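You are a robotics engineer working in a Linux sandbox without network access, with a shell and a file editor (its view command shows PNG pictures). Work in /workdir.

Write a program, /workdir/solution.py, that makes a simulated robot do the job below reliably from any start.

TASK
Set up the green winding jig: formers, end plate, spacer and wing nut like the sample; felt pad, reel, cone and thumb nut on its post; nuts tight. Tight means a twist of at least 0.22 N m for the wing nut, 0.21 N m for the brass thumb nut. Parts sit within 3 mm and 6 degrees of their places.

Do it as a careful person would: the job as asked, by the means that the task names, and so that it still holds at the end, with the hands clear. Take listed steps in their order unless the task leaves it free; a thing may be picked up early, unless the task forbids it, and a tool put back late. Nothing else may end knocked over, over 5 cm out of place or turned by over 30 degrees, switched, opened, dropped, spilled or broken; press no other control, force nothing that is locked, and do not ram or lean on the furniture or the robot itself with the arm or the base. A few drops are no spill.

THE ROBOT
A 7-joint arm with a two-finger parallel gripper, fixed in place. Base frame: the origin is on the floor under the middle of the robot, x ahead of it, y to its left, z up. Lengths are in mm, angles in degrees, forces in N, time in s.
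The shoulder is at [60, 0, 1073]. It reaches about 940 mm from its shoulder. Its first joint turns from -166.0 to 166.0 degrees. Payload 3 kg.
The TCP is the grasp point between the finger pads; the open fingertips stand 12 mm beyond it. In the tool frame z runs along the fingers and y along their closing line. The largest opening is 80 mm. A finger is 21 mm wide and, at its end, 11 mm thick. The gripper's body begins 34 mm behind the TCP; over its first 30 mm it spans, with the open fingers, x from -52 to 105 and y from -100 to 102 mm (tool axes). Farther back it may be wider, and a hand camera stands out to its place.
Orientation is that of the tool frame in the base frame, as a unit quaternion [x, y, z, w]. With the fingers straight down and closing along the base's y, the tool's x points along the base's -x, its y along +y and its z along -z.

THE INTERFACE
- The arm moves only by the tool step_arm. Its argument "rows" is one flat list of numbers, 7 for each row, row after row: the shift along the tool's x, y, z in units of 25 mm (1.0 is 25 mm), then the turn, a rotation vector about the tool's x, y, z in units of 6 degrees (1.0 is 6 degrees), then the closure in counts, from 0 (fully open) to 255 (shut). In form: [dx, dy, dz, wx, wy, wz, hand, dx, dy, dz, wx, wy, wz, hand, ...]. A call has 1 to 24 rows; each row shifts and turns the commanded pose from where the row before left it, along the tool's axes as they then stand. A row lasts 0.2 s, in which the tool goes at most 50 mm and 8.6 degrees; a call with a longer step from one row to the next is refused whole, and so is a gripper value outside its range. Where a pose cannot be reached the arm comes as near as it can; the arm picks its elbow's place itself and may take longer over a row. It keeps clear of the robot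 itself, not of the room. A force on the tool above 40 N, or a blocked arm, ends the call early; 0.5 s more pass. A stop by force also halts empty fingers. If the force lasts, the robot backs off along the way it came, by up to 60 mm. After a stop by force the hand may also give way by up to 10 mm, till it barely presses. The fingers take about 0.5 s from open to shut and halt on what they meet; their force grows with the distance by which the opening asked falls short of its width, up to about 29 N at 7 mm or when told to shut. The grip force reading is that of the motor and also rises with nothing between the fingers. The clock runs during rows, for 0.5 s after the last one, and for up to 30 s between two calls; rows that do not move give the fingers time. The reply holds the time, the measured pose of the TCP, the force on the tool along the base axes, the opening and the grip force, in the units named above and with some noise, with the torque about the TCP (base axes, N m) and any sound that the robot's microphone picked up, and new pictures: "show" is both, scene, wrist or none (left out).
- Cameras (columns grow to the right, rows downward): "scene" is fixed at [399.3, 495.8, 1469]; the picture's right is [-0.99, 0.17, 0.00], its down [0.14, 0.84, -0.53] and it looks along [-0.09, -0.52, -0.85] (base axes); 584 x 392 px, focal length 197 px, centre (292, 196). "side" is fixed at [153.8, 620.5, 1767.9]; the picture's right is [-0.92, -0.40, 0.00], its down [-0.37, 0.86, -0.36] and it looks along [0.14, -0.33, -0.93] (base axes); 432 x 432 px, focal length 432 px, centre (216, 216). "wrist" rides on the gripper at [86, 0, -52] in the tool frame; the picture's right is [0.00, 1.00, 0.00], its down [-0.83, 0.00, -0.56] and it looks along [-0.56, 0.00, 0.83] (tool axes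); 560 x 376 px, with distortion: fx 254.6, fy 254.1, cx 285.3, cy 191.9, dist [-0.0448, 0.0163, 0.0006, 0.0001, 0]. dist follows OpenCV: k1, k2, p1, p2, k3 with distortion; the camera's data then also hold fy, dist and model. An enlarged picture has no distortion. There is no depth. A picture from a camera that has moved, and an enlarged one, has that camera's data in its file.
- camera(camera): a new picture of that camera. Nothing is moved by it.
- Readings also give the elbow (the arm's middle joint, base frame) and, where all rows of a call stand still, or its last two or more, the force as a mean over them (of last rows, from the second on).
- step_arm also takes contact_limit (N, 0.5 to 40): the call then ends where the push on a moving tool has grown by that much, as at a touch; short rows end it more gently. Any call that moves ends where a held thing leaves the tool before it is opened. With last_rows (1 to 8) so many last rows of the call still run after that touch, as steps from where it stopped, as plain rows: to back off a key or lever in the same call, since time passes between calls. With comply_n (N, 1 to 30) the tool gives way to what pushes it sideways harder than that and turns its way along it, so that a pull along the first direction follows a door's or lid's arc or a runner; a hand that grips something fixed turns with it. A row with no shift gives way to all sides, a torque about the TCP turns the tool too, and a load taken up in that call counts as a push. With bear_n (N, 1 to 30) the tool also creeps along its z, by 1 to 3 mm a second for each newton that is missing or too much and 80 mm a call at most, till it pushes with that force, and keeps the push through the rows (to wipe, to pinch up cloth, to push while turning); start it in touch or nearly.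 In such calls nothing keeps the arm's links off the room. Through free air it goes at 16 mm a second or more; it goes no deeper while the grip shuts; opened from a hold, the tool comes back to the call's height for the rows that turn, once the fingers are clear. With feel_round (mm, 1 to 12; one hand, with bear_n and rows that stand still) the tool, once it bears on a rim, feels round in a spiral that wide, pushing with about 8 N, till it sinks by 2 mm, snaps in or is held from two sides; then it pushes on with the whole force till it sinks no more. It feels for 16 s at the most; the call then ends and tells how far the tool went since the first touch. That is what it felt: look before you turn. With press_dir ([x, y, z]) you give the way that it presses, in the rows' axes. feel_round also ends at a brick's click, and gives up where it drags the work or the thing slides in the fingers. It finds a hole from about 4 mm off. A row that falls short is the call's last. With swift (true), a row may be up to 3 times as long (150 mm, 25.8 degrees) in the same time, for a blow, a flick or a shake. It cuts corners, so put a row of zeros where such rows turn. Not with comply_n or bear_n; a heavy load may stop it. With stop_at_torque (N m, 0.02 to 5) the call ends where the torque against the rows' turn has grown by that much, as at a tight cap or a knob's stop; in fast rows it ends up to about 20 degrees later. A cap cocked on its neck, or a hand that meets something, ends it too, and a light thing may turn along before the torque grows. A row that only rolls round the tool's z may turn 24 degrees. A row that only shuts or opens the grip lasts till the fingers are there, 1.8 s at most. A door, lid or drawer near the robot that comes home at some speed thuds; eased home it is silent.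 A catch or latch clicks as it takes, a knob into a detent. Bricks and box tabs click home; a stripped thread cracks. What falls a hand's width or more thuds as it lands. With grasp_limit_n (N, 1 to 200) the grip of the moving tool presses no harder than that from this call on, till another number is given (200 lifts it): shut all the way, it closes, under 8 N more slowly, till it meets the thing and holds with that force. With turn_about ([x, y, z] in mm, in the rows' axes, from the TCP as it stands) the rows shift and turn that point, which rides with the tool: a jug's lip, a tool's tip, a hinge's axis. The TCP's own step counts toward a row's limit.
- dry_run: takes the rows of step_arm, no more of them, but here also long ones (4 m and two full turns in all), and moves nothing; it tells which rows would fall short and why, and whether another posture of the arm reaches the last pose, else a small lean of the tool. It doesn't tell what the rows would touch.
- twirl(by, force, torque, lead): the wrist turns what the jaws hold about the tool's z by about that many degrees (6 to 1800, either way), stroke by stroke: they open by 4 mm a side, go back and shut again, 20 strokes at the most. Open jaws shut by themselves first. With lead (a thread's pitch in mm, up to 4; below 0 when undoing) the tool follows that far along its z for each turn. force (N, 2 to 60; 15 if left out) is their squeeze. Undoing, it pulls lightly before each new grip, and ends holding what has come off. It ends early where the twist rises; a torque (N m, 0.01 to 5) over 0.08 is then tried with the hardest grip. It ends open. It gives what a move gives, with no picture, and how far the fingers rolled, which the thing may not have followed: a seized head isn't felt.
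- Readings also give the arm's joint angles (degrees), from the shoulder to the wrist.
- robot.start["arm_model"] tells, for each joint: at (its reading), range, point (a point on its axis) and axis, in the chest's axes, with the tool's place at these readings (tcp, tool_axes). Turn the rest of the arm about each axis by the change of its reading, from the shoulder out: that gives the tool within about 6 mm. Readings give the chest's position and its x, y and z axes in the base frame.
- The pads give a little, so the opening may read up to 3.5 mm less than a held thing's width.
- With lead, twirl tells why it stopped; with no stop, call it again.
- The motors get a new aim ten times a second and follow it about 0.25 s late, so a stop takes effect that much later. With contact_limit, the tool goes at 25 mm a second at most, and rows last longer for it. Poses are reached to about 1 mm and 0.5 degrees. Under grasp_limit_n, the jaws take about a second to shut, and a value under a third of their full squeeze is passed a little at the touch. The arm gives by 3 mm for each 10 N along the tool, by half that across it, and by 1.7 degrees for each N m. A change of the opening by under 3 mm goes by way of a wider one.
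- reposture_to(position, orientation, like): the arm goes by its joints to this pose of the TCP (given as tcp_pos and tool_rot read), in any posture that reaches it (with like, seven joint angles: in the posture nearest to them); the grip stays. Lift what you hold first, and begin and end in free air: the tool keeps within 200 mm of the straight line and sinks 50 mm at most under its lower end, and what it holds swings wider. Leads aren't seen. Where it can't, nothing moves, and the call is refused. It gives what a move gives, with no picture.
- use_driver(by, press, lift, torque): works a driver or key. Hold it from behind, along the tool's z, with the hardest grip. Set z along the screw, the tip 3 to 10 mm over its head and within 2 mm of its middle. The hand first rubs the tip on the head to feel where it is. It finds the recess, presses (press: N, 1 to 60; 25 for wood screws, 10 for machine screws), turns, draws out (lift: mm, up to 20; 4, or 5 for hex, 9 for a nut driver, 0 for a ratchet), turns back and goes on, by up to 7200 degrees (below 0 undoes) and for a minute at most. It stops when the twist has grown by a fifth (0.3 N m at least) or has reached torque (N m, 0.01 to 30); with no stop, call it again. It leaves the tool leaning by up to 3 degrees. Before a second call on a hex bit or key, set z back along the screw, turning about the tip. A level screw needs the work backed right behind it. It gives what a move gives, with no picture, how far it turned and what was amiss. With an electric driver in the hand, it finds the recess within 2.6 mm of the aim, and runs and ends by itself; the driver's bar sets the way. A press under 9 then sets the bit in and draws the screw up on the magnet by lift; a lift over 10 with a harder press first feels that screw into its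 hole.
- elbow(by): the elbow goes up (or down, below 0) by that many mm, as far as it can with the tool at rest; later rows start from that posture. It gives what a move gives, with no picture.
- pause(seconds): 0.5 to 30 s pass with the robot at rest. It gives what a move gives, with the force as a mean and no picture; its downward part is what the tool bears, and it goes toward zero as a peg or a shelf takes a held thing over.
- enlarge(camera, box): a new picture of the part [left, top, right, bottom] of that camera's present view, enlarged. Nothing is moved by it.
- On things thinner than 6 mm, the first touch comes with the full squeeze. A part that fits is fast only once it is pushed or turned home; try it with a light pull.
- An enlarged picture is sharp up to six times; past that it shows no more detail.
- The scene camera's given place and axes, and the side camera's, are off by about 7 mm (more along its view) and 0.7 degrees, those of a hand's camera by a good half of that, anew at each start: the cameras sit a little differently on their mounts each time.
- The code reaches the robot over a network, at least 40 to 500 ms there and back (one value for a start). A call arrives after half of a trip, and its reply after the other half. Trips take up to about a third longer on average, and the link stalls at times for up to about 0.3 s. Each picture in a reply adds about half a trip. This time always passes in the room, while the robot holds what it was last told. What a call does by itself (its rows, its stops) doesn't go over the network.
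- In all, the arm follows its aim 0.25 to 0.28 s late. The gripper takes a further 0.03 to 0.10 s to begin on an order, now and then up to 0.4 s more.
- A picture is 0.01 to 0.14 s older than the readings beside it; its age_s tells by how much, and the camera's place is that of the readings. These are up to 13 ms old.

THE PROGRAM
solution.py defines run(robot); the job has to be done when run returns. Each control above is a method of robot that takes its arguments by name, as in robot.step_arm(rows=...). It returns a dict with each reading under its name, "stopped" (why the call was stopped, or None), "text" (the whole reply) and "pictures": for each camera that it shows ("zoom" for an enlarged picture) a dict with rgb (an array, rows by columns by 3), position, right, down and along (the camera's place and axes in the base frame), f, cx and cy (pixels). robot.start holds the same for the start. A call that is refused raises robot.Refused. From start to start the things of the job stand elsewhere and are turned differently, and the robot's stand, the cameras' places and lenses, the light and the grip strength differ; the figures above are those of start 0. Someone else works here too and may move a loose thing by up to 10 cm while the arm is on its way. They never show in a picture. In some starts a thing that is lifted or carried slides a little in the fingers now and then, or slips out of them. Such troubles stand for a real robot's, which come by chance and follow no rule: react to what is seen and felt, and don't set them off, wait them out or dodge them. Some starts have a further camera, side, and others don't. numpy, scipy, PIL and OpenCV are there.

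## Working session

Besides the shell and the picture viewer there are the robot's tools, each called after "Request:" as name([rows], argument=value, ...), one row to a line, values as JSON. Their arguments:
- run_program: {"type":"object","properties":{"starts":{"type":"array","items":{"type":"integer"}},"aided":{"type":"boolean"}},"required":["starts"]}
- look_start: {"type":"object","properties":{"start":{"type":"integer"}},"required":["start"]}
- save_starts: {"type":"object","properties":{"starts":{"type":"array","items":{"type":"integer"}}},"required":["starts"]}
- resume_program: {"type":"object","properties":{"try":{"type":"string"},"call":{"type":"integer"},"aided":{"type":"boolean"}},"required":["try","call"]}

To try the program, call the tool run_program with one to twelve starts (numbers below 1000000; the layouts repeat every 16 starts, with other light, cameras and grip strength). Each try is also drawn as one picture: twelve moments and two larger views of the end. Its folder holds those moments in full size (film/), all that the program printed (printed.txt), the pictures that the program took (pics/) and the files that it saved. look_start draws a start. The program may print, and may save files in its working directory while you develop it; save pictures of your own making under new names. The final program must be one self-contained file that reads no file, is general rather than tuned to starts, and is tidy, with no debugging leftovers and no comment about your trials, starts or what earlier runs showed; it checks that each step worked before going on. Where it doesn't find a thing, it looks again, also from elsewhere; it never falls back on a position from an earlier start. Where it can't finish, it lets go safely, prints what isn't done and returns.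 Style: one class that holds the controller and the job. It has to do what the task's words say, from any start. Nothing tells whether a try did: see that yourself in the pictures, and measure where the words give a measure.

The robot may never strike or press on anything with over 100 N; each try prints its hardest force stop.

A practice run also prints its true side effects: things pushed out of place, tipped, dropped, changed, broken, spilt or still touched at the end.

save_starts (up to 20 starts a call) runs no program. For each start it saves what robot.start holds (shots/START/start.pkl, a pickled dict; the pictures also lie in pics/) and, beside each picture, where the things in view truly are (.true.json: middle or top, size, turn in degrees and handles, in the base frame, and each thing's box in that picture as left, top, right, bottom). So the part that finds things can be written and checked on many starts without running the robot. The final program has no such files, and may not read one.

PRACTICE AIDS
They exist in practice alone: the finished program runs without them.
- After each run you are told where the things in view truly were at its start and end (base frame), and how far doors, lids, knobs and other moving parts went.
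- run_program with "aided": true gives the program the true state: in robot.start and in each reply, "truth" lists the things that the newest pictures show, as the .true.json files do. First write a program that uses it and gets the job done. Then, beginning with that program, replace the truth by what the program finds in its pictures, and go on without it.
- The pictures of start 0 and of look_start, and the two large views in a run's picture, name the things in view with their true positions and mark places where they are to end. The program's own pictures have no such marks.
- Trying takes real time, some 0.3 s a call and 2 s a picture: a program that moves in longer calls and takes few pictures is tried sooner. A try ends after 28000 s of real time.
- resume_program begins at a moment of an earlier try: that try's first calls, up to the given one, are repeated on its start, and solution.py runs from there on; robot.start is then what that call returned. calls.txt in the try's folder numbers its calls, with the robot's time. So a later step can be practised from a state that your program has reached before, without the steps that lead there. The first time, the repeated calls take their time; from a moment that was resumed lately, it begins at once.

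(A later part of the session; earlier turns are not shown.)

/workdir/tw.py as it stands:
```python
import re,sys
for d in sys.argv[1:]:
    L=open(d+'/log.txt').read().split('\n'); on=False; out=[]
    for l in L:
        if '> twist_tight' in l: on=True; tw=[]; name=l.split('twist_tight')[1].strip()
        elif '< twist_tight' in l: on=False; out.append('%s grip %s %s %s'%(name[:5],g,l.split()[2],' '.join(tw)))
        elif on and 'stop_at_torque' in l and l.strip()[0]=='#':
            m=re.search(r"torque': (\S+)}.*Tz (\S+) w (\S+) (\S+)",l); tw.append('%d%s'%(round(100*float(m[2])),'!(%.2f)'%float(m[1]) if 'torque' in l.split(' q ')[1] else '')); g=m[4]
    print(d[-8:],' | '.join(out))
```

Request:
run_program(starts=[160,35,38,82,95,105,120,126,129,138,141,96])

```text
start 160: the program ran to its end; ended at 708 s after 432 calls; force stops 0; side effects: none; picture: runs/055_start160/film.png
truly, at the start (base frame, mm): largest former middle [484.0, 265.0, 767.0], turned -32.0 degrees; large former middle [326.0, 416.0, 767.0], turned 106.0 degrees; small former middle [557.0, 146.0, 767.0], turned -103.0 degrees; smallest former middle [395.0, 324.0, 767.0], turned -39.0 degrees; end plate middle [372.0, 531.0, 765.0], turned -139.0 degrees; aluminium spacer middle [472.0, 511.0, 768.0], turned -56.0 degrees; red felt pad middle [550.0, 366.0, 764.0], turned -57.0 degrees; copper reel middle [602.0, 320.0, 782.0], turned -45.0 degrees; black cone middle [243.0, 615.0, 770.0], turned -157.0 degrees; wing nut middle [447.0, 445.0, 768.0], turned 58.0 degrees; brass thumb nut middle [230.0, 446.0, 773.0], turned 8.0 degrees; oil can middle [704.0, 364.0, 853.0], turned 155.0 degrees
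truly, at the end (base frame, mm): largest former middle [161.0, 602.0, 819.0], turned -45.0 degrees; large former middle [161.0, 603.0, 834.0], turned 135.0 degrees; small former middle [161.0, 602.0, 849.0], turned -45.0 degrees; smallest former middle [161.0, 602.0, 864.0], turned -45.0 degrees; end plate middle [161.0, 603.0, 877.0], turned -45.0 degrees; aluminium spacer middle [161.0, 603.0, 890.0], turned -27.0 degrees; red felt pad middle [246.0, 518.0, 784.0], turned 80.0 degrees; copper reel middle [247.0, 517.0, 810.0], turned 34.0 degrees; black cone middle [246.0, 518.0, 834.0], turned -146.0 degrees; wing nut middle [161.0, 602.0, 906.0], turned 170.0 degrees; brass thumb nut middle [246.0, 518.0, 849.0], turned -48.0 degrees; cone holder middle [85.0, 679.0, 768.0], turned 45.0 degrees; plastic tub middle [502.0, 700.0, 803.0], turned 135.0 degrees; parts tray middle [318.0, 813.0, 772.0], turned 135.0 degrees; sample former set middle [53.0, 781.0, 823.0], turned -45.0 degrees
The jig is set up and both nuts are tight.

start 35: the program ran to its end; ended at 910 s after 532 calls; force stops 0; side effects: none; picture: runs/055_start35/film.png
truly, at the start (base frame, mm): largest former middle [727.0, 157.0, 767.0], turned -50.0 degrees; large former middle [581.0, 302.0, 767.0], turned -44.0 degrees; small former middle [806.0, 57.0, 767.0], turned 125.0 degrees; smallest former middle [687.0, 251.0, 767.0], turned -31.0 degrees; end plate middle [646.0, 437.0, 765.0], turned 63.0 degrees; aluminium spacer middle [742.0, 352.0, 768.0], turned -94.0 degrees; red felt pad middle [797.0, 231.0, 764.0], turned -55.0 degrees; copper reel middle [871.0, 158.0, 782.0], turned -55.0 degrees; black cone middle [315.0, 477.0, 768.0], turned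 -153.0 degrees; wing nut middle [541.0, 499.0, 768.0], turned 135.0 degrees; brass thumb nut middle [560.0, 390.0, 767.0], turned -43.0 degrees
truly, at the end (base frame, mm): largest former middle [409.0, 496.0, 819.0], turned -45.0 degrees; large former middle [409.0, 496.0, 834.0], turned -45.0 degrees; small former middle [409.0, 496.0, 849.0], turned 135.0 degrees; smallest former middle [409.0, 496.0, 864.0], turned -45.0 degrees; end plate middle [409.0, 496.0, 877.0], turned 135.0 degrees; aluminium spacer middle [409.0, 496.0, 890.0], turned -65.0 degrees; red felt pad middle [493.0, 411.0, 784.0], turned 58.0 degrees; copper reel middle [494.0, 411.0, 810.0], turned -145.0 degrees; black cone middle [494.0, 411.0, 834.0], turned 35.0 degrees; wing nut middle [409.0, 496.0, 906.0], turned -65.0 degrees; brass thumb nut middle [494.0, 412.0, 849.0], turned -61.0 degrees; cone holder middle [332.0, 573.0, 768.0], turned 45.0 degrees; plastic tub middle [750.0, 594.0, 803.0], turned 135.0 degrees; parts tray middle [566.0, 707.0, 772.0], turned 135.0 degrees; sample former set middle [301.0, 675.0, 823.0], turned -45.0 degrees
The wing nut slipped out of the fingers.
The reel slipped out of the fingers.
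The jig is set up and both nuts are tight.

start 38: the program ran to its end; ended at 700 s after 431 calls; force stops 0; side effects: none; picture: runs/055_start38/film.png
truly, at the start (base frame, mm): largest former middle [586.0, 184.0, 767.0], turned -48.0 degrees; large former middle [408.0, 293.0, 767.0], turned -41.0 degrees; small former middle [660.0, 94.0, 767.0], turned 170.0 degrees; smallest former middle [553.0, 299.0, 767.0], turned -34.0 degrees; end plate middle [507.0, 374.0, 765.0], turned 116.0 degrees; aluminium spacer middle [493.0, 214.0, 768.0], turned 109.0 degrees; red felt pad middle [659.0, 256.0, 764.0], turned -46.0 degrees; copper reel middle [709.0, 214.0, 782.0], turned -45.0 degrees; black cone middle [396.0, 520.0, 768.0], turned -62.0 degrees; wing nut middle [454.0, 477.0, 768.0], turned -158.0 degrees; brass thumb nut middle [330.0, 533.0, 767.0], turned 27.0 degrees
truly, at the end (base frame, mm): largest former middle [267.0, 496.0, 819.0], turned -45.0 degrees; large former middle [267.0, 497.0, 834.0], turned -45.0 degrees; small former middle [267.0, 496.0, 849.0], turned -45.0 degrees; smallest former middle [267.0, 496.0, 864.0], turned -45.0 degrees; end plate middle [267.0, 496.0, 877.0], turned 135.0 degrees; aluminium spacer middle [268.0, 497.0, 890.0], turned 150.0 degrees; red felt pad middle [352.0, 412.0, 784.0], turned 74.0 degrees; copper reel middle [352.0, 411.0, 810.0], turned 44.0 degrees; black cone middle [352.0, 411.0, 834.0], turned -93.0 degrees; wing nut middle [267.0, 496.0, 906.0], turned 124.0 degrees; brass thumb nut middle [352.0, 412.0, 849.0], turned 151.0 degrees; cone holder middle [191.0, 573.0, 768.0], turned 45.0 degrees; plastic tub middle [608.0, 594.0, 803.0], turned 135.0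 degrees; parts tray middle [424.0, 707.0, 772.0], turned 135.0 degrees; sample former set middle [159.0, 675.0, 823.0], turned -45.0 degrees
The largest former slipped out of the fingers.
The jig is set up and both nuts are tight.

start 82: the program ran to its end; ended at 1207 s after 598 calls; force stops 0; side effects: none; picture: runs/055_start82/film.png
truly, at the start (base frame, mm): largest former middle [701.0, -307.0, 767.0], turned -93.0 degrees; large former middle [825.0, -70.0, 767.0], turned -59.0 degrees; small former middle [691.0, -468.0, 767.0], turned 180.0 degrees; smallest former middle [689.0, -166.0, 767.0], turned 83.0 degrees; end plate middle [807.0, 100.0, 765.0], turned -162.0 degrees; aluminium spacer middle [697.0, -98.0, 768.0], turned 125.0 degrees; red felt pad middle [773.0, -495.0, 764.0], turned -141.0 degrees; copper reel middle [791.0, -415.0, 782.0], turned -82.0 degrees; black cone middle [844.0, 62.0, 773.0], turned 53.0 degrees; wing nut middle [798.0, -222.0, 768.0], turned 49.0 degrees; brass thumb nut middle [768.0, 186.0, 767.0], turned -114.0 degrees
truly, at the end (base frame, mm): largest former middle [690.0, 112.0, 819.0], turned -90.0 degrees; large former middle [690.0, 112.0, 834.0], turned -90.0 degrees; small former middle [690.0, 112.0, 849.0], turned -90.0 degrees; smallest former middle [690.0, 112.0, 864.0], turned 90.0 degrees; end plate middle [690.0, 112.0, 877.0], turned 90.0 degrees; aluminium spacer middle [690.0, 112.0, 890.0], turned 141.0 degrees; red felt pad middle [690.0, -8.0, 784.0], turned -29.0 degrees; copper reel middle [691.0, -9.0, 810.0], turned 61.0 degrees; black cone middle [871.0, 116.0, 774.0], turned -101.0 degrees; wing nut middle [690.0, 112.0, 906.0], turned 49.0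 degrees; brass thumb nut middle [666.0, -229.0, 767.0], turned -153.0 degrees; cone holder middle [690.0, 220.0, 768.0], turned 0.0 degrees; sample former set middle [740.0, 315.0, 823.0], turned -90.0 degrees; parts tray middle [960.0, 152.0, 772.0], turned 90.0 degrees; plastic tub middle [1000.0, -60.0, 803.0], turned 90.0 degrees
The smallest former slipped out of the fingers.
The spacer slipped out of the fingers.
The cone slipped out of the fingers.
Not done: mounting the cone; mounting the thumb nut; tightening the thumb nut

start 95: the program ran to its end; ended at 969 s after 519 calls; force stops 0; side effects: none; picture: runs/055_start95/film.png
truly, at the start (base frame, mm): largest former middle [620.0, -292.0, 767.0], turned -96.0 degrees; large former middle [569.0, -76.0, 767.0], turned -17.0 degrees; small former middle [782.0, -142.0, 767.0], turned -133.0 degrees; smallest former middle [632.0, -198.0, 767.0], turned -91.0 degrees; end plate middle [787.0, -25.0, 765.0], turned -61.0 degrees; aluminium spacer middle [726.0, 153.0, 768.0], turned 101.0 degrees; red felt pad middle [588.0, -430.0, 764.0], turned 3.0 degrees; copper reel middle [727.0, -360.0, 782.0], turned -91.0 degrees; black cone middle [588.0, 151.0, 780.0], turned 6.0 degrees; wing nut middle [726.0, -461.0, 768.0], turned -159.0 degrees; brass thumb nut middle [681.0, 230.0, 772.0], turned 126.0 degrees
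truly, at the end (base frame, mm): largest former middle [640.0, 162.0, 819.0], turned -90.0 degrees; large former middle [640.0, 162.0, 834.0], turned 90.0 degrees; small former middle [640.0, 162.0, 849.0], turned -90.0 degrees; smallest former middle [640.0, 162.0, 864.0], turned -90.0 degrees; end plate middle [640.0, 162.0, 877.0], turned -90.0 degrees; aluminium spacer middle [639.0, 162.0, 889.0], turned 82.0 degrees; red felt pad middle [640.0, 42.0, 784.0], turned 53.0 degrees; copper reel middle [640.0, 41.0, 810.0], turned -32.0 degrees; black cone middle [640.0, 42.0, 834.0], turned 115.0 degrees; wing nut middle [640.0, 162.0, 906.0], turned -113.0 degrees; brass thumb nut middle [640.0, 42.0, 849.0], turned 94.0 degrees; cone holder middle [640.0, 270.0, 768.0], turned 0.0 degrees; plastic tub middle [950.0, -10.0, 803.0], turned 90.0 degrees; parts tray middle [900.0, 200.0, 772.0], turned 90.0 degrees; sample former set middle [690.0, 365.0, 823.0], turned -90.0 degrees
The spacer slipped out of the fingers.
The jig is set up and both nuts are tight.

start 105: the program ran to its end; ended at 934 s after 565 calls; force stops 0; side effects: none; picture: runs/055_start105/film.png
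truly, at the start (base frame, mm): largest former middle [745.0, 142.0, 767.0], turned -45.0 degrees; large former middle [567.0, 245.0, 767.0], turned -123.0 degrees; small former middle [828.0, 40.0, 767.0], turned -5.0 degrees; smallest former middle [694.0, 289.0, 767.0], turned -59.0 degrees; end plate middle [587.0, 499.0, 765.0], turned -137.0 degrees; aluminium spacer middle [519.0, 541.0, 768.0], turned -152.0 degrees; red felt pad middle [837.0, 286.0, 764.0], turned 97.0 degrees; copper reel middle [629.0, 373.0, 782.0], turned 145.0 degrees; black cone middle [469.0, 594.0, 768.0], turned 177.0 degrees; wing nut middle [874.0, 145.0, 768.0], turned 172.0 degrees; brass thumb nut middle [415.0, 396.0, 770.0], turned -114.0 degrees; cone holder middle [368.0, 537.0, 768.0], turned 45.0 degrees
truly, at the end (base frame, mm): largest former middle [444.0, 461.0, 819.0], turned -45.0 degrees; large former middle [444.0, 461.0, 834.0], turned -45.0 degrees; small former middle [444.0, 461.0, 849.0], turned -45.0 degrees; smallest former middle [444.0, 461.0, 864.0], turned -45.0 degrees; end plate middle [444.0, 461.0, 877.0], turned -45.0 degrees; aluminium spacer middle [444.0, 461.0, 889.0], turned -154.0 degrees; red felt pad middle [529.0, 376.0, 784.0], turned -26.0 degrees; copper reel middle [529.0, 375.0, 810.0], turned 141.0 degrees; black cone middle [529.0, 376.0, 834.0], turned -130.0 degrees; wing nut middle [444.0, 461.0, 906.0], turned -95.0 degrees; brass thumb nut middle [529.0, 376.0, 849.0], turned 74.0 degrees; cone holder middle [368.0, 537.0, 768.0], turned 45.0 degrees; plastic tub middle [785.0, 559.0, 803.0], turned 135.0 degrees; parts tray middle [601.0, 672.0, 772.0], turned 135.0 degrees; sample former set middle [336.0, 640.0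, 823.0], turned -45.0 degrees
The large former slipped out of the fingers.
The wing nut slipped out of the fingers.
The jig is set up and both nuts are tight.

start 120: the program ran to its end; ended at 703 s after 427 calls; force stops 0; side effects: none; picture: runs/055_start120/film.png
truly, at the start (base frame, mm): largest former middle [647.0, 184.0, 767.0], turned -48.0 degrees; large former middle [506.0, 325.0, 767.0], turned -58.0 degrees; small former middle [733.0, 39.0, 767.0], turned 46.0 degrees; smallest former middle [581.0, 256.0, 767.0], turned -45.0 degrees; end plate middle [631.0, 388.0, 765.0], turned 41.0 degrees; aluminium spacer middle [694.0, 118.0, 768.0], turned 163.0 degrees; red felt pad middle [690.0, 299.0, 764.0], turned -39.0 degrees; copper reel middle [784.0, 171.0, 782.0], turned 19.0 degrees; black cone middle [495.0, 532.0, 768.0], turned -54.0 degrees; wing nut middle [538.0, 189.0, 768.0], turned -79.0 degrees; brass thumb nut middle [540.0, 489.0, 767.0], turned 35.0 degrees; cone holder middle [262.0, 573.0, 768.0], turned 45.0 degrees; sample former set middle [230.0, 675.0, 823.0], turned -45.0 degrees
truly, at the end (base frame, mm): largest former middle [338.0, 496.0, 819.0], turned -45.0 degrees; large former middle [338.0, 496.0, 834.0], turned -46.0 degrees; small former middle [338.0, 497.0, 849.0], turned 135.0 degrees; smallest former middle [338.0, 496.0, 864.0], turned -45.0 degrees; end plate middle [338.0, 496.0, 877.0], turned 135.0 degrees; aluminium spacer middle [337.0, 496.0, 890.0], turned -144.0 degrees; red felt pad middle [423.0, 412.0, 784.0], turned 129.0 degrees; copper reel middle [423.0, 411.0, 810.0], turned 159.0 degrees; black cone middle [423.0, 411.0, 834.0], turned -71.0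 degrees; wing nut middle [338.0, 496.0, 906.0], turned -80.0 degrees; brass thumb nut middle [423.0, 412.0, 849.0], turned -101.0 degrees; cone holder middle [262.0, 573.0, 768.0], turned 45.0 degrees; plastic tub middle [679.0, 594.0, 803.0], turned 135.0 degrees; parts tray middle [495.0, 707.0, 772.0], turned 135.0 degrees; sample former set middle [230.0, 675.0, 823.0], turned -45.0 degrees
The felt pad slipped out of the fingers.
The reel slipped out of the fingers.
The jig is set up and both nuts are tight.

start 126: the program ran to its end; ended at 784 s after 446 calls; force stops 0; side effects: none; picture: runs/055_start126/film.png
truly, at the start (base frame, mm): largest former middle [239.0, -636.0, 767.0], turned -134.0 degrees; large former middle [418.0, -482.0, 767.0], turned 103.0 degrees; small former middle [154.0, -716.0, 767.0], turned -89.0 degrees; smallest former middle [355.0, -575.0, 767.0], turned -132.0 degrees; end plate middle [626.0, -440.0, 765.0], turned 68.0 degrees; aluminium spacer middle [268.0, -553.0, 768.0], turned -53.0 degrees; red felt pad middle [530.0, -518.0, 764.0], turned 5.0 degrees; copper reel middle [300.0, -762.0, 782.0], turned -134.0 degrees; black cone middle [469.0, -327.0, 768.0], turned -38.0 degrees; wing nut middle [459.0, -596.0, 768.0], turned 88.0 degrees; brass thumb nut middle [650.0, -437.0, 777.0], turned -128.0 degrees
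truly, at the end (base frame, mm): largest former middle [567.0, -338.0, 819.0], turned -135.0 degrees; large former middle [567.0, -338.0, 834.0], turned 45.0 degrees; small former middle [567.0, -338.0, 849.0], turned 45.0 degrees; smallest former middle [567.0, -338.0, 864.0], turned -135.0 degrees; end plate middle [567.0, -338.0, 877.0], turned 45.0 degrees; aluminium spacer middle [567.0, -337.0, 890.0], turned -16.0 degrees; red felt pad middle [482.0, -423.0, 784.0], turned 73.0 degrees; copper reel middle [483.0, -423.0, 810.0], turned -40.0 degrees; black cone middle [483.0, -423.0, 834.0], turned 58.0 degrees; wing nut middle [567.0, -338.0, 906.0], turned 46.0 degrees; brass thumb nut middle [482.0, -423.0, 849.0], turned 15.0 degrees; cone holder middle [643.0, -262.0, 768.0], turned -45.0 degrees; plastic tub middle [665.0, -679.0, 803.0], turned 45.0 degrees; parts tray middle [778.0, -495.0, 772.0], turned 45.0 degrees; sample former set middle [746.0, -230.0, 823.0], turned -135.0 degrees
The jig is set up and both nuts are tight.

start 129: the program ran to its end; ended at 773 s after 465 calls; force stops 0; side effects: none; picture: runs/055_start129/film.png
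truly, at the start (base frame, mm): largest former middle [677.0, 255.0, 767.0], turned 21.0 degrees; large former middle [523.0, 203.0, 767.0], turned 152.0 degrees; small former middle [863.0, 11.0, 767.0], turned -29.0 degrees; smallest former middle [643.0, 92.0, 767.0], turned -144.0 degrees; end plate middle [561.0, 391.0, 765.0], turned 55.0 degrees; aluminium spacer middle [715.0, 36.0, 768.0], turned -93.0 degrees; red felt pad middle [774.0, -64.0, 764.0], turned -4.0 degrees; copper reel middle [729.0, 142.0, 782.0], turned -55.0 degrees; black cone middle [489.0, 461.0, 768.0], turned 13.0 degrees; wing nut middle [555.0, 306.0, 768.0], turned 103.0 degrees; brass thumb nut middle [408.0, 540.0, 767.0], turned 96.0 degrees
truly, at the end (base frame, mm): largest former middle [373.0, 391.0, 819.0], turned 135.0 degrees; large former middle [373.0, 391.0, 834.0], turned 135.0 degrees; small former middle [373.0, 390.0, 849.0], turned -46.0 degrees; smallest former middle [374.0, 390.0, 864.0], turned -45.0 degrees; end plate middle [373.0, 390.0, 877.0], turned 134.0 degrees; aluminium spacer middle [373.0, 390.0, 890.0], turned -43.0 degrees; red felt pad middle [459.0, 306.0, 784.0], turned 45.0 degrees; copper reel middle [459.0, 305.0, 810.0], turned -5.0 degrees; black cone middle [459.0, 305.0, 834.0], turned -36.0 degrees; wing nut middle [373.0, 390.0, 906.0], turned 119.0 degrees; brass thumb nut middle [458.0, 305.0, 849.0], turned 55.0 degrees; cone holder middle [340.0, 506.0, 768.0], turned 37.0 degrees; plastic tub middle [714.0, 488.0, 803.0], turned 135.0 degrees; parts tray middle [530.0, 601.0, 772.0], turned 135.0 degrees; sample former set middle [265.0, 569.0, 823.0], turned -45.0 degrees
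The end plate slipped out of the fingers.
The jig is set up and both nuts are tight.

start 138: the program ran to its end; ended at 708 s after 400 calls; force stops 0; side effects: none; picture: runs/055_start138/film.png
truly, at the start (base frame, mm): largest former middle [615.0, 286.0, 767.0], turned -44.0 degrees; large former middle [515.0, 374.0, 767.0], turned 119.0 degrees; small former middle [737.0, 136.0, 767.0], turned 4.0 degrees; smallest former middle [595.0, 486.0, 767.0], turned -47.0 degrees; end plate middle [541.0, 561.0, 765.0], turned 142.0 degrees; aluminium spacer middle [474.0, 598.0, 768.0], turned -136.0 degrees; red felt pad middle [689.0, 361.0, 764.0], turned -73.0 degrees; copper reel middle [826.0, 226.0, 782.0], turned 138.0 degrees; black cone middle [327.0, 704.0, 768.0], turned -135.0 degrees; wing nut middle [634.0, 208.0, 768.0], turned 27.0 degrees; brass thumb nut middle [473.0, 630.0, 767.0], turned -24.0 degrees; cone holder middle [262.0, 643.0, 768.0], turned 45.0 degrees
truly, at the end (base frame, mm): largest former middle [338.0, 567.0, 819.0], turned -45.0 degrees; large former middle [338.0, 567.0, 834.0], turned 135.0 degrees; small former middle [338.0, 567.0, 849.0], turned 135.0 degrees; smallest former middle [338.0, 567.0, 864.0], turned -46.0 degrees; end plate middle [338.0, 567.0, 877.0], turned 135.0 degrees; aluminium spacer middle [338.0, 567.0, 890.0], turned -132.0 degrees; red felt pad middle [423.0, 482.0, 784.0], turned 88.0 degrees; copper reel middle [423.0, 482.0, 810.0], turned -156.0 degrees; black cone middle [423.0, 482.0, 834.0], turned -49.0 degrees; wing nut middle [338.0, 567.0, 906.0], turned 126.0 degrees; brass thumb nut middle [423.0, 482.0, 849.0], turned 99.0 degrees; cone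 holder middle [262.0, 643.0, 768.0], turned 45.0 degrees; plastic tub middle [679.0, 665.0, 803.0], turned 135.0 degrees; parts tray middle [495.0, 778.0, 772.0], turned 135.0 degrees; sample former set middle [230.0, 746.0, 823.0], turned -45.0 degrees
The jig is set up and both nuts are tight.

start 141: the program ran to its end; ended at 881 s after 492 calls; force stops 0; side effects: none; picture: runs/055_start141/film.png
truly, at the start (base frame, mm): largest former middle [599.0, 107.0, 767.0], turned -51.0 degrees; large former middle [429.0, 237.0, 767.0], turned 104.0 degrees; small former middle [665.0, 29.0, 767.0], turned -58.0 degrees; smallest former middle [566.0, 217.0, 767.0], turned -50.0 degrees; end plate middle [448.0, 420.0, 765.0], turned 9.0 degrees; aluminium spacer middle [315.0, 256.0, 768.0], turned 38.0 degrees; red felt pad middle [652.0, 199.0, 764.0], turned -45.0 degrees; copper reel middle [556.0, 334.0, 782.0], turned -138.0 degrees; black cone middle [350.0, 527.0, 768.0], turned 57.0 degrees; wing nut middle [522.0, 148.0, 768.0], turned 157.0 degrees; brass thumb nut middle [91.0, 525.0, 767.0], turned 105.0 degrees
truly, at the end (base frame, mm): largest former middle [267.0, 426.0, 819.0], turned -45.0 degrees; large former middle [267.0, 426.0, 834.0], turned 135.0 degrees; small former middle [267.0, 426.0, 849.0], turned -45.0 degrees; smallest former middle [267.0, 426.0, 864.0], turned -45.0 degrees; end plate middle [267.0, 425.0, 877.0], turned -45.0 degrees; aluminium spacer middle [267.0, 426.0, 890.0], turned 65.0 degrees; red felt pad middle [353.0, 341.0, 784.0], turned 86.0 degrees; copper reel middle [352.0, 341.0, 810.0], turned -86.0 degrees; black cone middle [352.0, 341.0, 834.0], turned 174.0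 degrees; wing nut middle [267.0, 426.0, 906.0], turned -29.0 degrees; brass thumb nut middle [352.0, 341.0, 849.0], turned -112.0 degrees; cone holder middle [191.0, 502.0, 768.0], turned 45.0 degrees; plastic tub middle [608.0, 523.0, 803.0], turned 135.0 degrees; parts tray middle [424.0, 636.0, 772.0], turned 135.0 degrees; sample former set middle [159.0, 605.0, 823.0], turned -45.0 degrees
The small former slipped out of the fingers.
The jig is set up and both nuts are tight.

start 96: the program ran to its end; ended at 777 s after 449 calls; force stops 0; side effects: none; picture: runs/055_start96/film.png
truly, at the start (base frame, mm): largest former middle [484.0, 265.0, 767.0], turned -32.0 degrees; large former middle [326.0, 416.0, 767.0], turned 106.0 degrees; small former middle [557.0, 146.0, 767.0], turned -103.0 degrees; smallest former middle [395.0, 324.0, 767.0], turned -39.0 degrees; end plate middle [372.0, 531.0, 765.0], turned -139.0 degrees; aluminium spacer middle [472.0, 511.0, 768.0], turned -56.0 degrees; red felt pad middle [550.0, 366.0, 764.0], turned -57.0 degrees; copper reel middle [602.0, 320.0, 782.0], turned -45.0 degrees; black cone middle [243.0, 615.0, 770.0], turned -157.0 degrees; wing nut middle [447.0, 445.0, 768.0], turned 58.0 degrees; brass thumb nut middle [230.0, 446.0, 773.0], turned 8.0 degrees; cone holder middle [85.0, 679.0, 768.0], turned 45.0 degrees
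truly, at the end (base frame, mm): largest former middle [161.0, 602.0, 819.0], turned -45.0 degrees; large former middle [161.0, 603.0, 834.0], turned 135.0 degrees; small former middle [161.0, 603.0, 849.0], turned -45.0 degrees; smallest former middle [161.0, 602.0, 864.0], turned -45.0 degrees; end plate middle [161.0, 603.0, 877.0], turned -45.0 degrees; aluminium spacer middle [162.0, 603.0, 889.0], turned -23.0 degrees; red felt pad middle [246.0, 518.0, 784.0], turned 63.0 degrees; copper reel middle [246.0, 517.0, 810.0], turned 36.0 degrees; black cone middle [246.0, 517.0, 834.0], turned -82.0 degrees; wing nut middle [161.0, 602.0, 906.0], turned 117.0 degrees; brass thumb nut middle [246.0, 518.0, 849.0], turned -78.0 degrees; cone holder middle [85.0, 679.0, 768.0], turned 45.0 degrees; plastic tub middle [502.0, 700.0, 803.0], turned 135.0 degrees; parts tray middle [318.0, 813.0, 772.0], turned 135.0 degrees; sample former set middle [53.0, 781.0, 823.0], turned -45.0 degrees
The jig is set up and both nuts are tight.
```

```bash
cd /workdir; python3 sm.py runs/055_start82 runs/055_start35 runs/055_start105; python3 tw.py runs/055*; awk '/> install cone/,/< install/' runs/055_start82/log.txt | grep -E '^ *(< choose|< pick_up|> lower|< lower|= has_colour|< examine |< find|< look_again|> draw|#.*STOP|STOPTEXT|< approach|REFUSED)' | cut -c1-190 | head -70
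```

```text
start82 survey X X x |clear PICKFAIL(cone) x find FORCE PICKFAIL(cone) PICKFAIL(cone) PICKFAIL(cone) p(thumbnut) x set_down p(endplate) x set_down |largeforme p |largeforme p |smallforme p f |smallforme p DROP put_on_pin-FAIL find p |endplate p f |space p DROP put_on_pin-FAIL find p f |wingnut p run_down |feltpad p x set_down p f |reel p x set_down p |cone PICKFAIL p DROP set_down x find PICKFAIL x find PICKFAIL x find PICKFAIL PICKFAIL x find FORCE PICKFAIL PICKFAIL PICKFAIL FORCE PICKFAIL FORCE PICKFAIL PICKFAIL PICKFAIL FORCE PICKFAIL ||T wingnut |wingnut |wingnut END real 1821 cpu 229
start35 survey x x |clear |largeforme p |largeforme p |smallforme p f |smallforme p |endplate p |space p |wingnut p x set_down p DROP put_on_pin-FAIL x find p run_down |feltpad p f |reel p x set_down p DROP put_on_pin-FAIL find p |cone p x set_down p f |thumbnut p x set_down p run_down ||T wingnut |wingnut |wingnut ||T thumbnut |thumbnut |thumbnut END real 1451 cpu 89
start105 survey x x |clear p(thumbnut) x set_down p(cone) x set_down |largeforme p f |largeforme p DROP put_on_pin-FAIL x find p f |smallforme p f |smallforme p |endplate p |space PICKFAIL find p |wingnut p x set_down p DROP put_on_pin-FAIL x find p run_down |feltpad p x set_down p |reel p |cone p |thumbnut p f run_down ||T wingnut |wingnut |wingnut ||T thumbnut |thumbnut |thumbnut END real 1406 cpu 78
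start105 wing  grip 22.5 True 24 22!(0.38) | thumb grip 22.1 True 27 30 25 20 -8!(0.25)
start120 wing  grip 32.9 True 18 2!(0.38) | thumb grip 33.2 True -13!(0.44)
start126 wing  grip 32.0 True 13 -5!(0.38) | thumb grip 32.1 True -9!(0.44)
start129 wing  grip 24.0 True 33 14!(0.38) | thumb grip 23.9 True 12 16 20 19 -13!(0.25)
start138 wing  grip 34.0 True 35 9!(0.38) | thumb grip 33.4 True -11!(0.44)
start141 wing  grip 37.8 True -2!(0.38) | thumb grip 36.4 True 2!(0.44)
start160 wing  grip 42.0 True -3!(0.38) | thumb grip 42.4 True -5!(0.44)
_start35 wing  grip 24.7 True 30 13!(0.38) | thumb grip 25.0 True 10 13 19 9 -14!(0.25)
_start38 wing  grip 26.8 True 33 11!(0.38) | thumb grip 26.9 True -5!(0.44)
_start82 wing  grip 22.6 True 32 8!(0.38)
_start95 wing  grip 24.1 True 22 17!(0.38) | thumb grip 23.9 True 23 19 20 29 -11!(0.25)
_start96 wing  grip 24.0 True 27 22!(0.38) | thumb grip 24.1 True 23 13 13 7 3!(0.25)
         < choose {tool=<869.8 84.3 780.8 y-28.6 t15.0> hold=<-17.0 0.7 6.7 y89.5 t90.1> span=29.53 opening=43.53 cost=65.92} cpu 3.7 real 1177
         < look_again [{frame=<855.6 93.3 774.2 y-28.7 t89.9> support=0.77 evidence=62.35} view94] cpu 0.1 real 1188
         > lower <870.0 84.2 780.8 y-28.6 t15.0> 
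             STOPTEXT stopped in row 15: the force on the tool changed by as much as was asked; the commanded pose now lies on the row's line, as far along as the tool got
             STOPTEXT stopped in row 3: the force on the tool changed by as much as was asked; the commanded pose now lies on the row's line, as far along as the tool got
         < lower 10.19 cpu 0.0 real 1194
       < pick_up False cpu 3.9 real 1194
         < choose {tool=<859.5 88.3 788.0 y156.5 t31.5> hold=<3.4 -4.7 14.0 y-107.0 t100.1> span=37.61 opening=51.61 cost=70.24} cpu 5.7 real 1200
         < look_again [{frame=<854.9 93.7 774.2 y-28.7 t89.9> support=0.93 evidence=106.84} view95] cpu 0.1 real 1216
         > lower <858.8 88.7 788.0 y156.5 t31.5> 
             STOPTEXT stopped in row 16: the force on the tool changed by as much as was asked; the commanded pose now lies on the row's line, as far along as the tool got
             STOPTEXT stopped in row 1: the force on the tool changed by as much as was asked; the commanded pose now lies on the row's line, as far along as the tool got
         < lower 1.87 cpu 0.0 real 1221
       < pick_up True cpu 6.0 real 1223
             STOPTEXT stopped in row 8: the held thing left the tool; the commanded pose is now the measured one
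             = has_colour  True
           < examine True cpu 4.1 real 1264
       < find True cpu 4.8 real 1264
         < choose {tool=<862.5 89.9 788.0 y153.9 t31.5> hold=<3.4 -4.7 14.1 y-107.3 t100.4> span=37.59 opening=51.59 cost=70.94} cpu 3.9 real 1268
         < look_again [{frame=<857.9 95.3 774.2 y-31.3 t89.7> support=0.93 evidence=106.52} view103] cpu 0.1 real 1278
         > lower <861.6 90.1 788.0 y153.9 t31.5> 
             STOPTEXT stopped in row 16: the force on the tool changed by as much as was asked; the commanded pose now lies on the row's line, as far along as the tool got
             STOPTEXT stopped in row 1: the force on the tool changed by as much as was asked; the commanded pose now lies on the row's line, as far along as the tool got
         < lower 1.97 cpu 0.0 real 1283
       < pick_up False cpu 4.1 real 1287
             = has_colour  True
           < examine True cpu 4.4 real 1313
       < find True cpu 4.9 real 1313
         < choose {tool=<862.4 102.9 786.6 y-17.6 t30.0> hold=<-5.0 4.5 11.8 y89.7 t90.2> span=37.03 opening=51.03 cost=76.67} cpu 4.7 real 1318
         < look_again [{frame=<858.4 106.6 774.2 y-17.7 t89.8> support=0.81 evidence=69.55} view109] cpu 0.0 real 1334
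         > lower <862.6 103.2 786.6 y-17.6 t30.0> 
             STOPTEXT stopped in row 15: the force on the tool changed by as much as was asked; the commanded pose now lies on the row's line, as far along as the tool got
             STOPTEXT stopped in row 1: the force on the tool changed by as much as was asked; the commanded pose now lies on the row's line, as far along as the tool got
         < lower 2.09 cpu 0.0 real 1339
       < pick_up False cpu 4.8 real 1343
             = has_colour  True
           < examine True cpu 3.9 real 1368
       < find True cpu 4.3 real 1368
         < choose {tool=<865.8 116.0 777.1 y165.5 t10.0> hold=<4.8 -0.0 2.1 y0.0 t80.1> span=28.00 opening=35.00 cost=51.12} cpu 4.6 real 1373
         < look_again [{frame=<860.6 117.5 774.2 y-14.5 t89.9> support=0.86 evidence=107.35} view115] cpu 0.1 real 1384
         > lower <864.9 116.4 777.1 y165.5 t10.0> 
             STOPTEXT stopped in row 11: the force on the tool changed by as much as was asked; the commanded pose now lies on the row's line, as far along as the tool got
             STOPTEXT stopped in row 2: the force on the tool changed by as much as was asked; the commanded pose now lies on the row's line, as far along as the tool got
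         < lower 17.88 cpu 0.0 real 1390
       < pick_up False cpu 4.8 real 1390
         < choose {tool=<870.1 113.0 788.0 y160.5 t31.5> hold=<12.4 -5.2 11.0 y-73.4 t80.1> span=38.52 opening=52.52 cost=59.99} cpu 4.6 real 1395
         < look_again [{frame=<860.7 117.4 774.2 y-14.5 t89.9> support=0.84 evidence=103.24} view116] cpu 0.1 real 1415
         > lower <870.2 112.9 788.0 y160.5 t31.5> 
             STOPTEXT stopped in row 13: the force on the tool changed by as much as was asked; the commanded pose now lies on the row's line, as far along as the tool got
             STOPTEXT stopped in row 1: the force on the tool changed by as much as was asked; the commanded pose now lies on the row's line, as far along as the tool got
         < lower 1.87 cpu 0.0 real 1420
       < pick_up False cpu 4.8 real 1424
             = has_colour  True
           < examine True cpu 4.9 real 1454
       < find True cpu 5.3 real 1454
         < choose {tool=<867.5 117.1 784.6 y-22.4 t42.3> hold=<-9.4 2.9 5.2 y157.3 t50.2> span=33.89 opening=47.89 cost=73.01} cpu 5.8 real 1460
           STOPTEXT stopped in row 4: the arm was blocked (forearm on something outside); the commanded pose is now the measured one
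       < pick_up False cpu 5.9 real 1484
         < choose {tool=<873.4 116.8 783.6 y-4.9 t24.8> hold=<-12.2 -1.5 5.5 y-141.7 t70.2> span=31.08 opening=38.08 cost=79.36} cpu 4.0 real 1488
         < look_again [{frame=<864.0 117.6 774.2 y-10.2 t89.8> support=0.73 evidence=58.21} view122] cpu 0.0 real 1500
         > lower <873.7 116.8 783.6 y-4.9 t24.8> 
             STOPTEXT stopped in row 8: the force on the tool changed by as much as was asked; the commanded pose now lies on the row's line, as far along as the tool got
             STOPTEXT stopped in row 3: the force on the tool changed by as much as was asked; the commanded pose now lies on the row's line, as far along as the tool got
         < lower 19.12 cpu 0.0 real 1505
       < pick_up False cpu 4.1 real 1505
         < choose {tool=<867.8 116.9 784.5 y160.3 t35.9> hold=<8.6 -2.6 6.3 y-26.3 t57.2> span=33.37 opening=47.37 cost=85.02} cpu 5.0 real 1510
         < look_again [{frame=<863.7 117.8 774.2 y-10.2 t89.8> support=0.85 evidence=120.02} view123] cpu 0.1 real 1530
         > lower <867.5 117.1 784.5 y160.3 t35.9> 
             STOPTEXT stopped in row 11: the force on the tool changed by as much as was asked; the commanded pose now lies on the row's line, as far along as the tool got
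             STOPTEXT stopped in row 2: the force on the tool changed by as much as was asked; the commanded pose now lies on the row's line, as far along as the tool got
```

```bash
cd /workdir && ls && wc -l src/*.py solution.py && cat build.sh
```

```text
__pycache__
arm.py
build.sh
col.py
col2.py
col3.py
ctx.py
cv.py
devlib.py
ed.py
ex_bench.py
ex_cases.py
fd.py
final.py
fitlib.py
fl.py
hb.py
jigfit.py
jigfit2.py
job.py
lg.sh
mapv.py
mh.py
mont.py
nf.py
off.py
partfit.py
pg.py
pics
runs
rv.py
sh.sh
shots
sm.py
solution.py
src
src_v1
src_v2
src_v3
st.py
start0
tmp
tw.py
vv.py
xdraw.py
xflip.py
xgrip.py
xres.py
xst.py
xtw.py
   315 src/a_geometry.py
   314 src/b_pictures.py
   187 src/c_arm.py
   291 src/d_find.py
   351 src/e_handle.py
    84 src/z_dev.py
  1542 solution.py
  3084 total
#!/bin/sh
cd /workdir
cat src/[a-e]_*.py > final.py
if [ "$1" = final ]; then cp final.py solution.py; else cat final.py src/z_dev.py $1 > solution.py; fi
python3 -m py_compile solution.py && wc -l final.py
```

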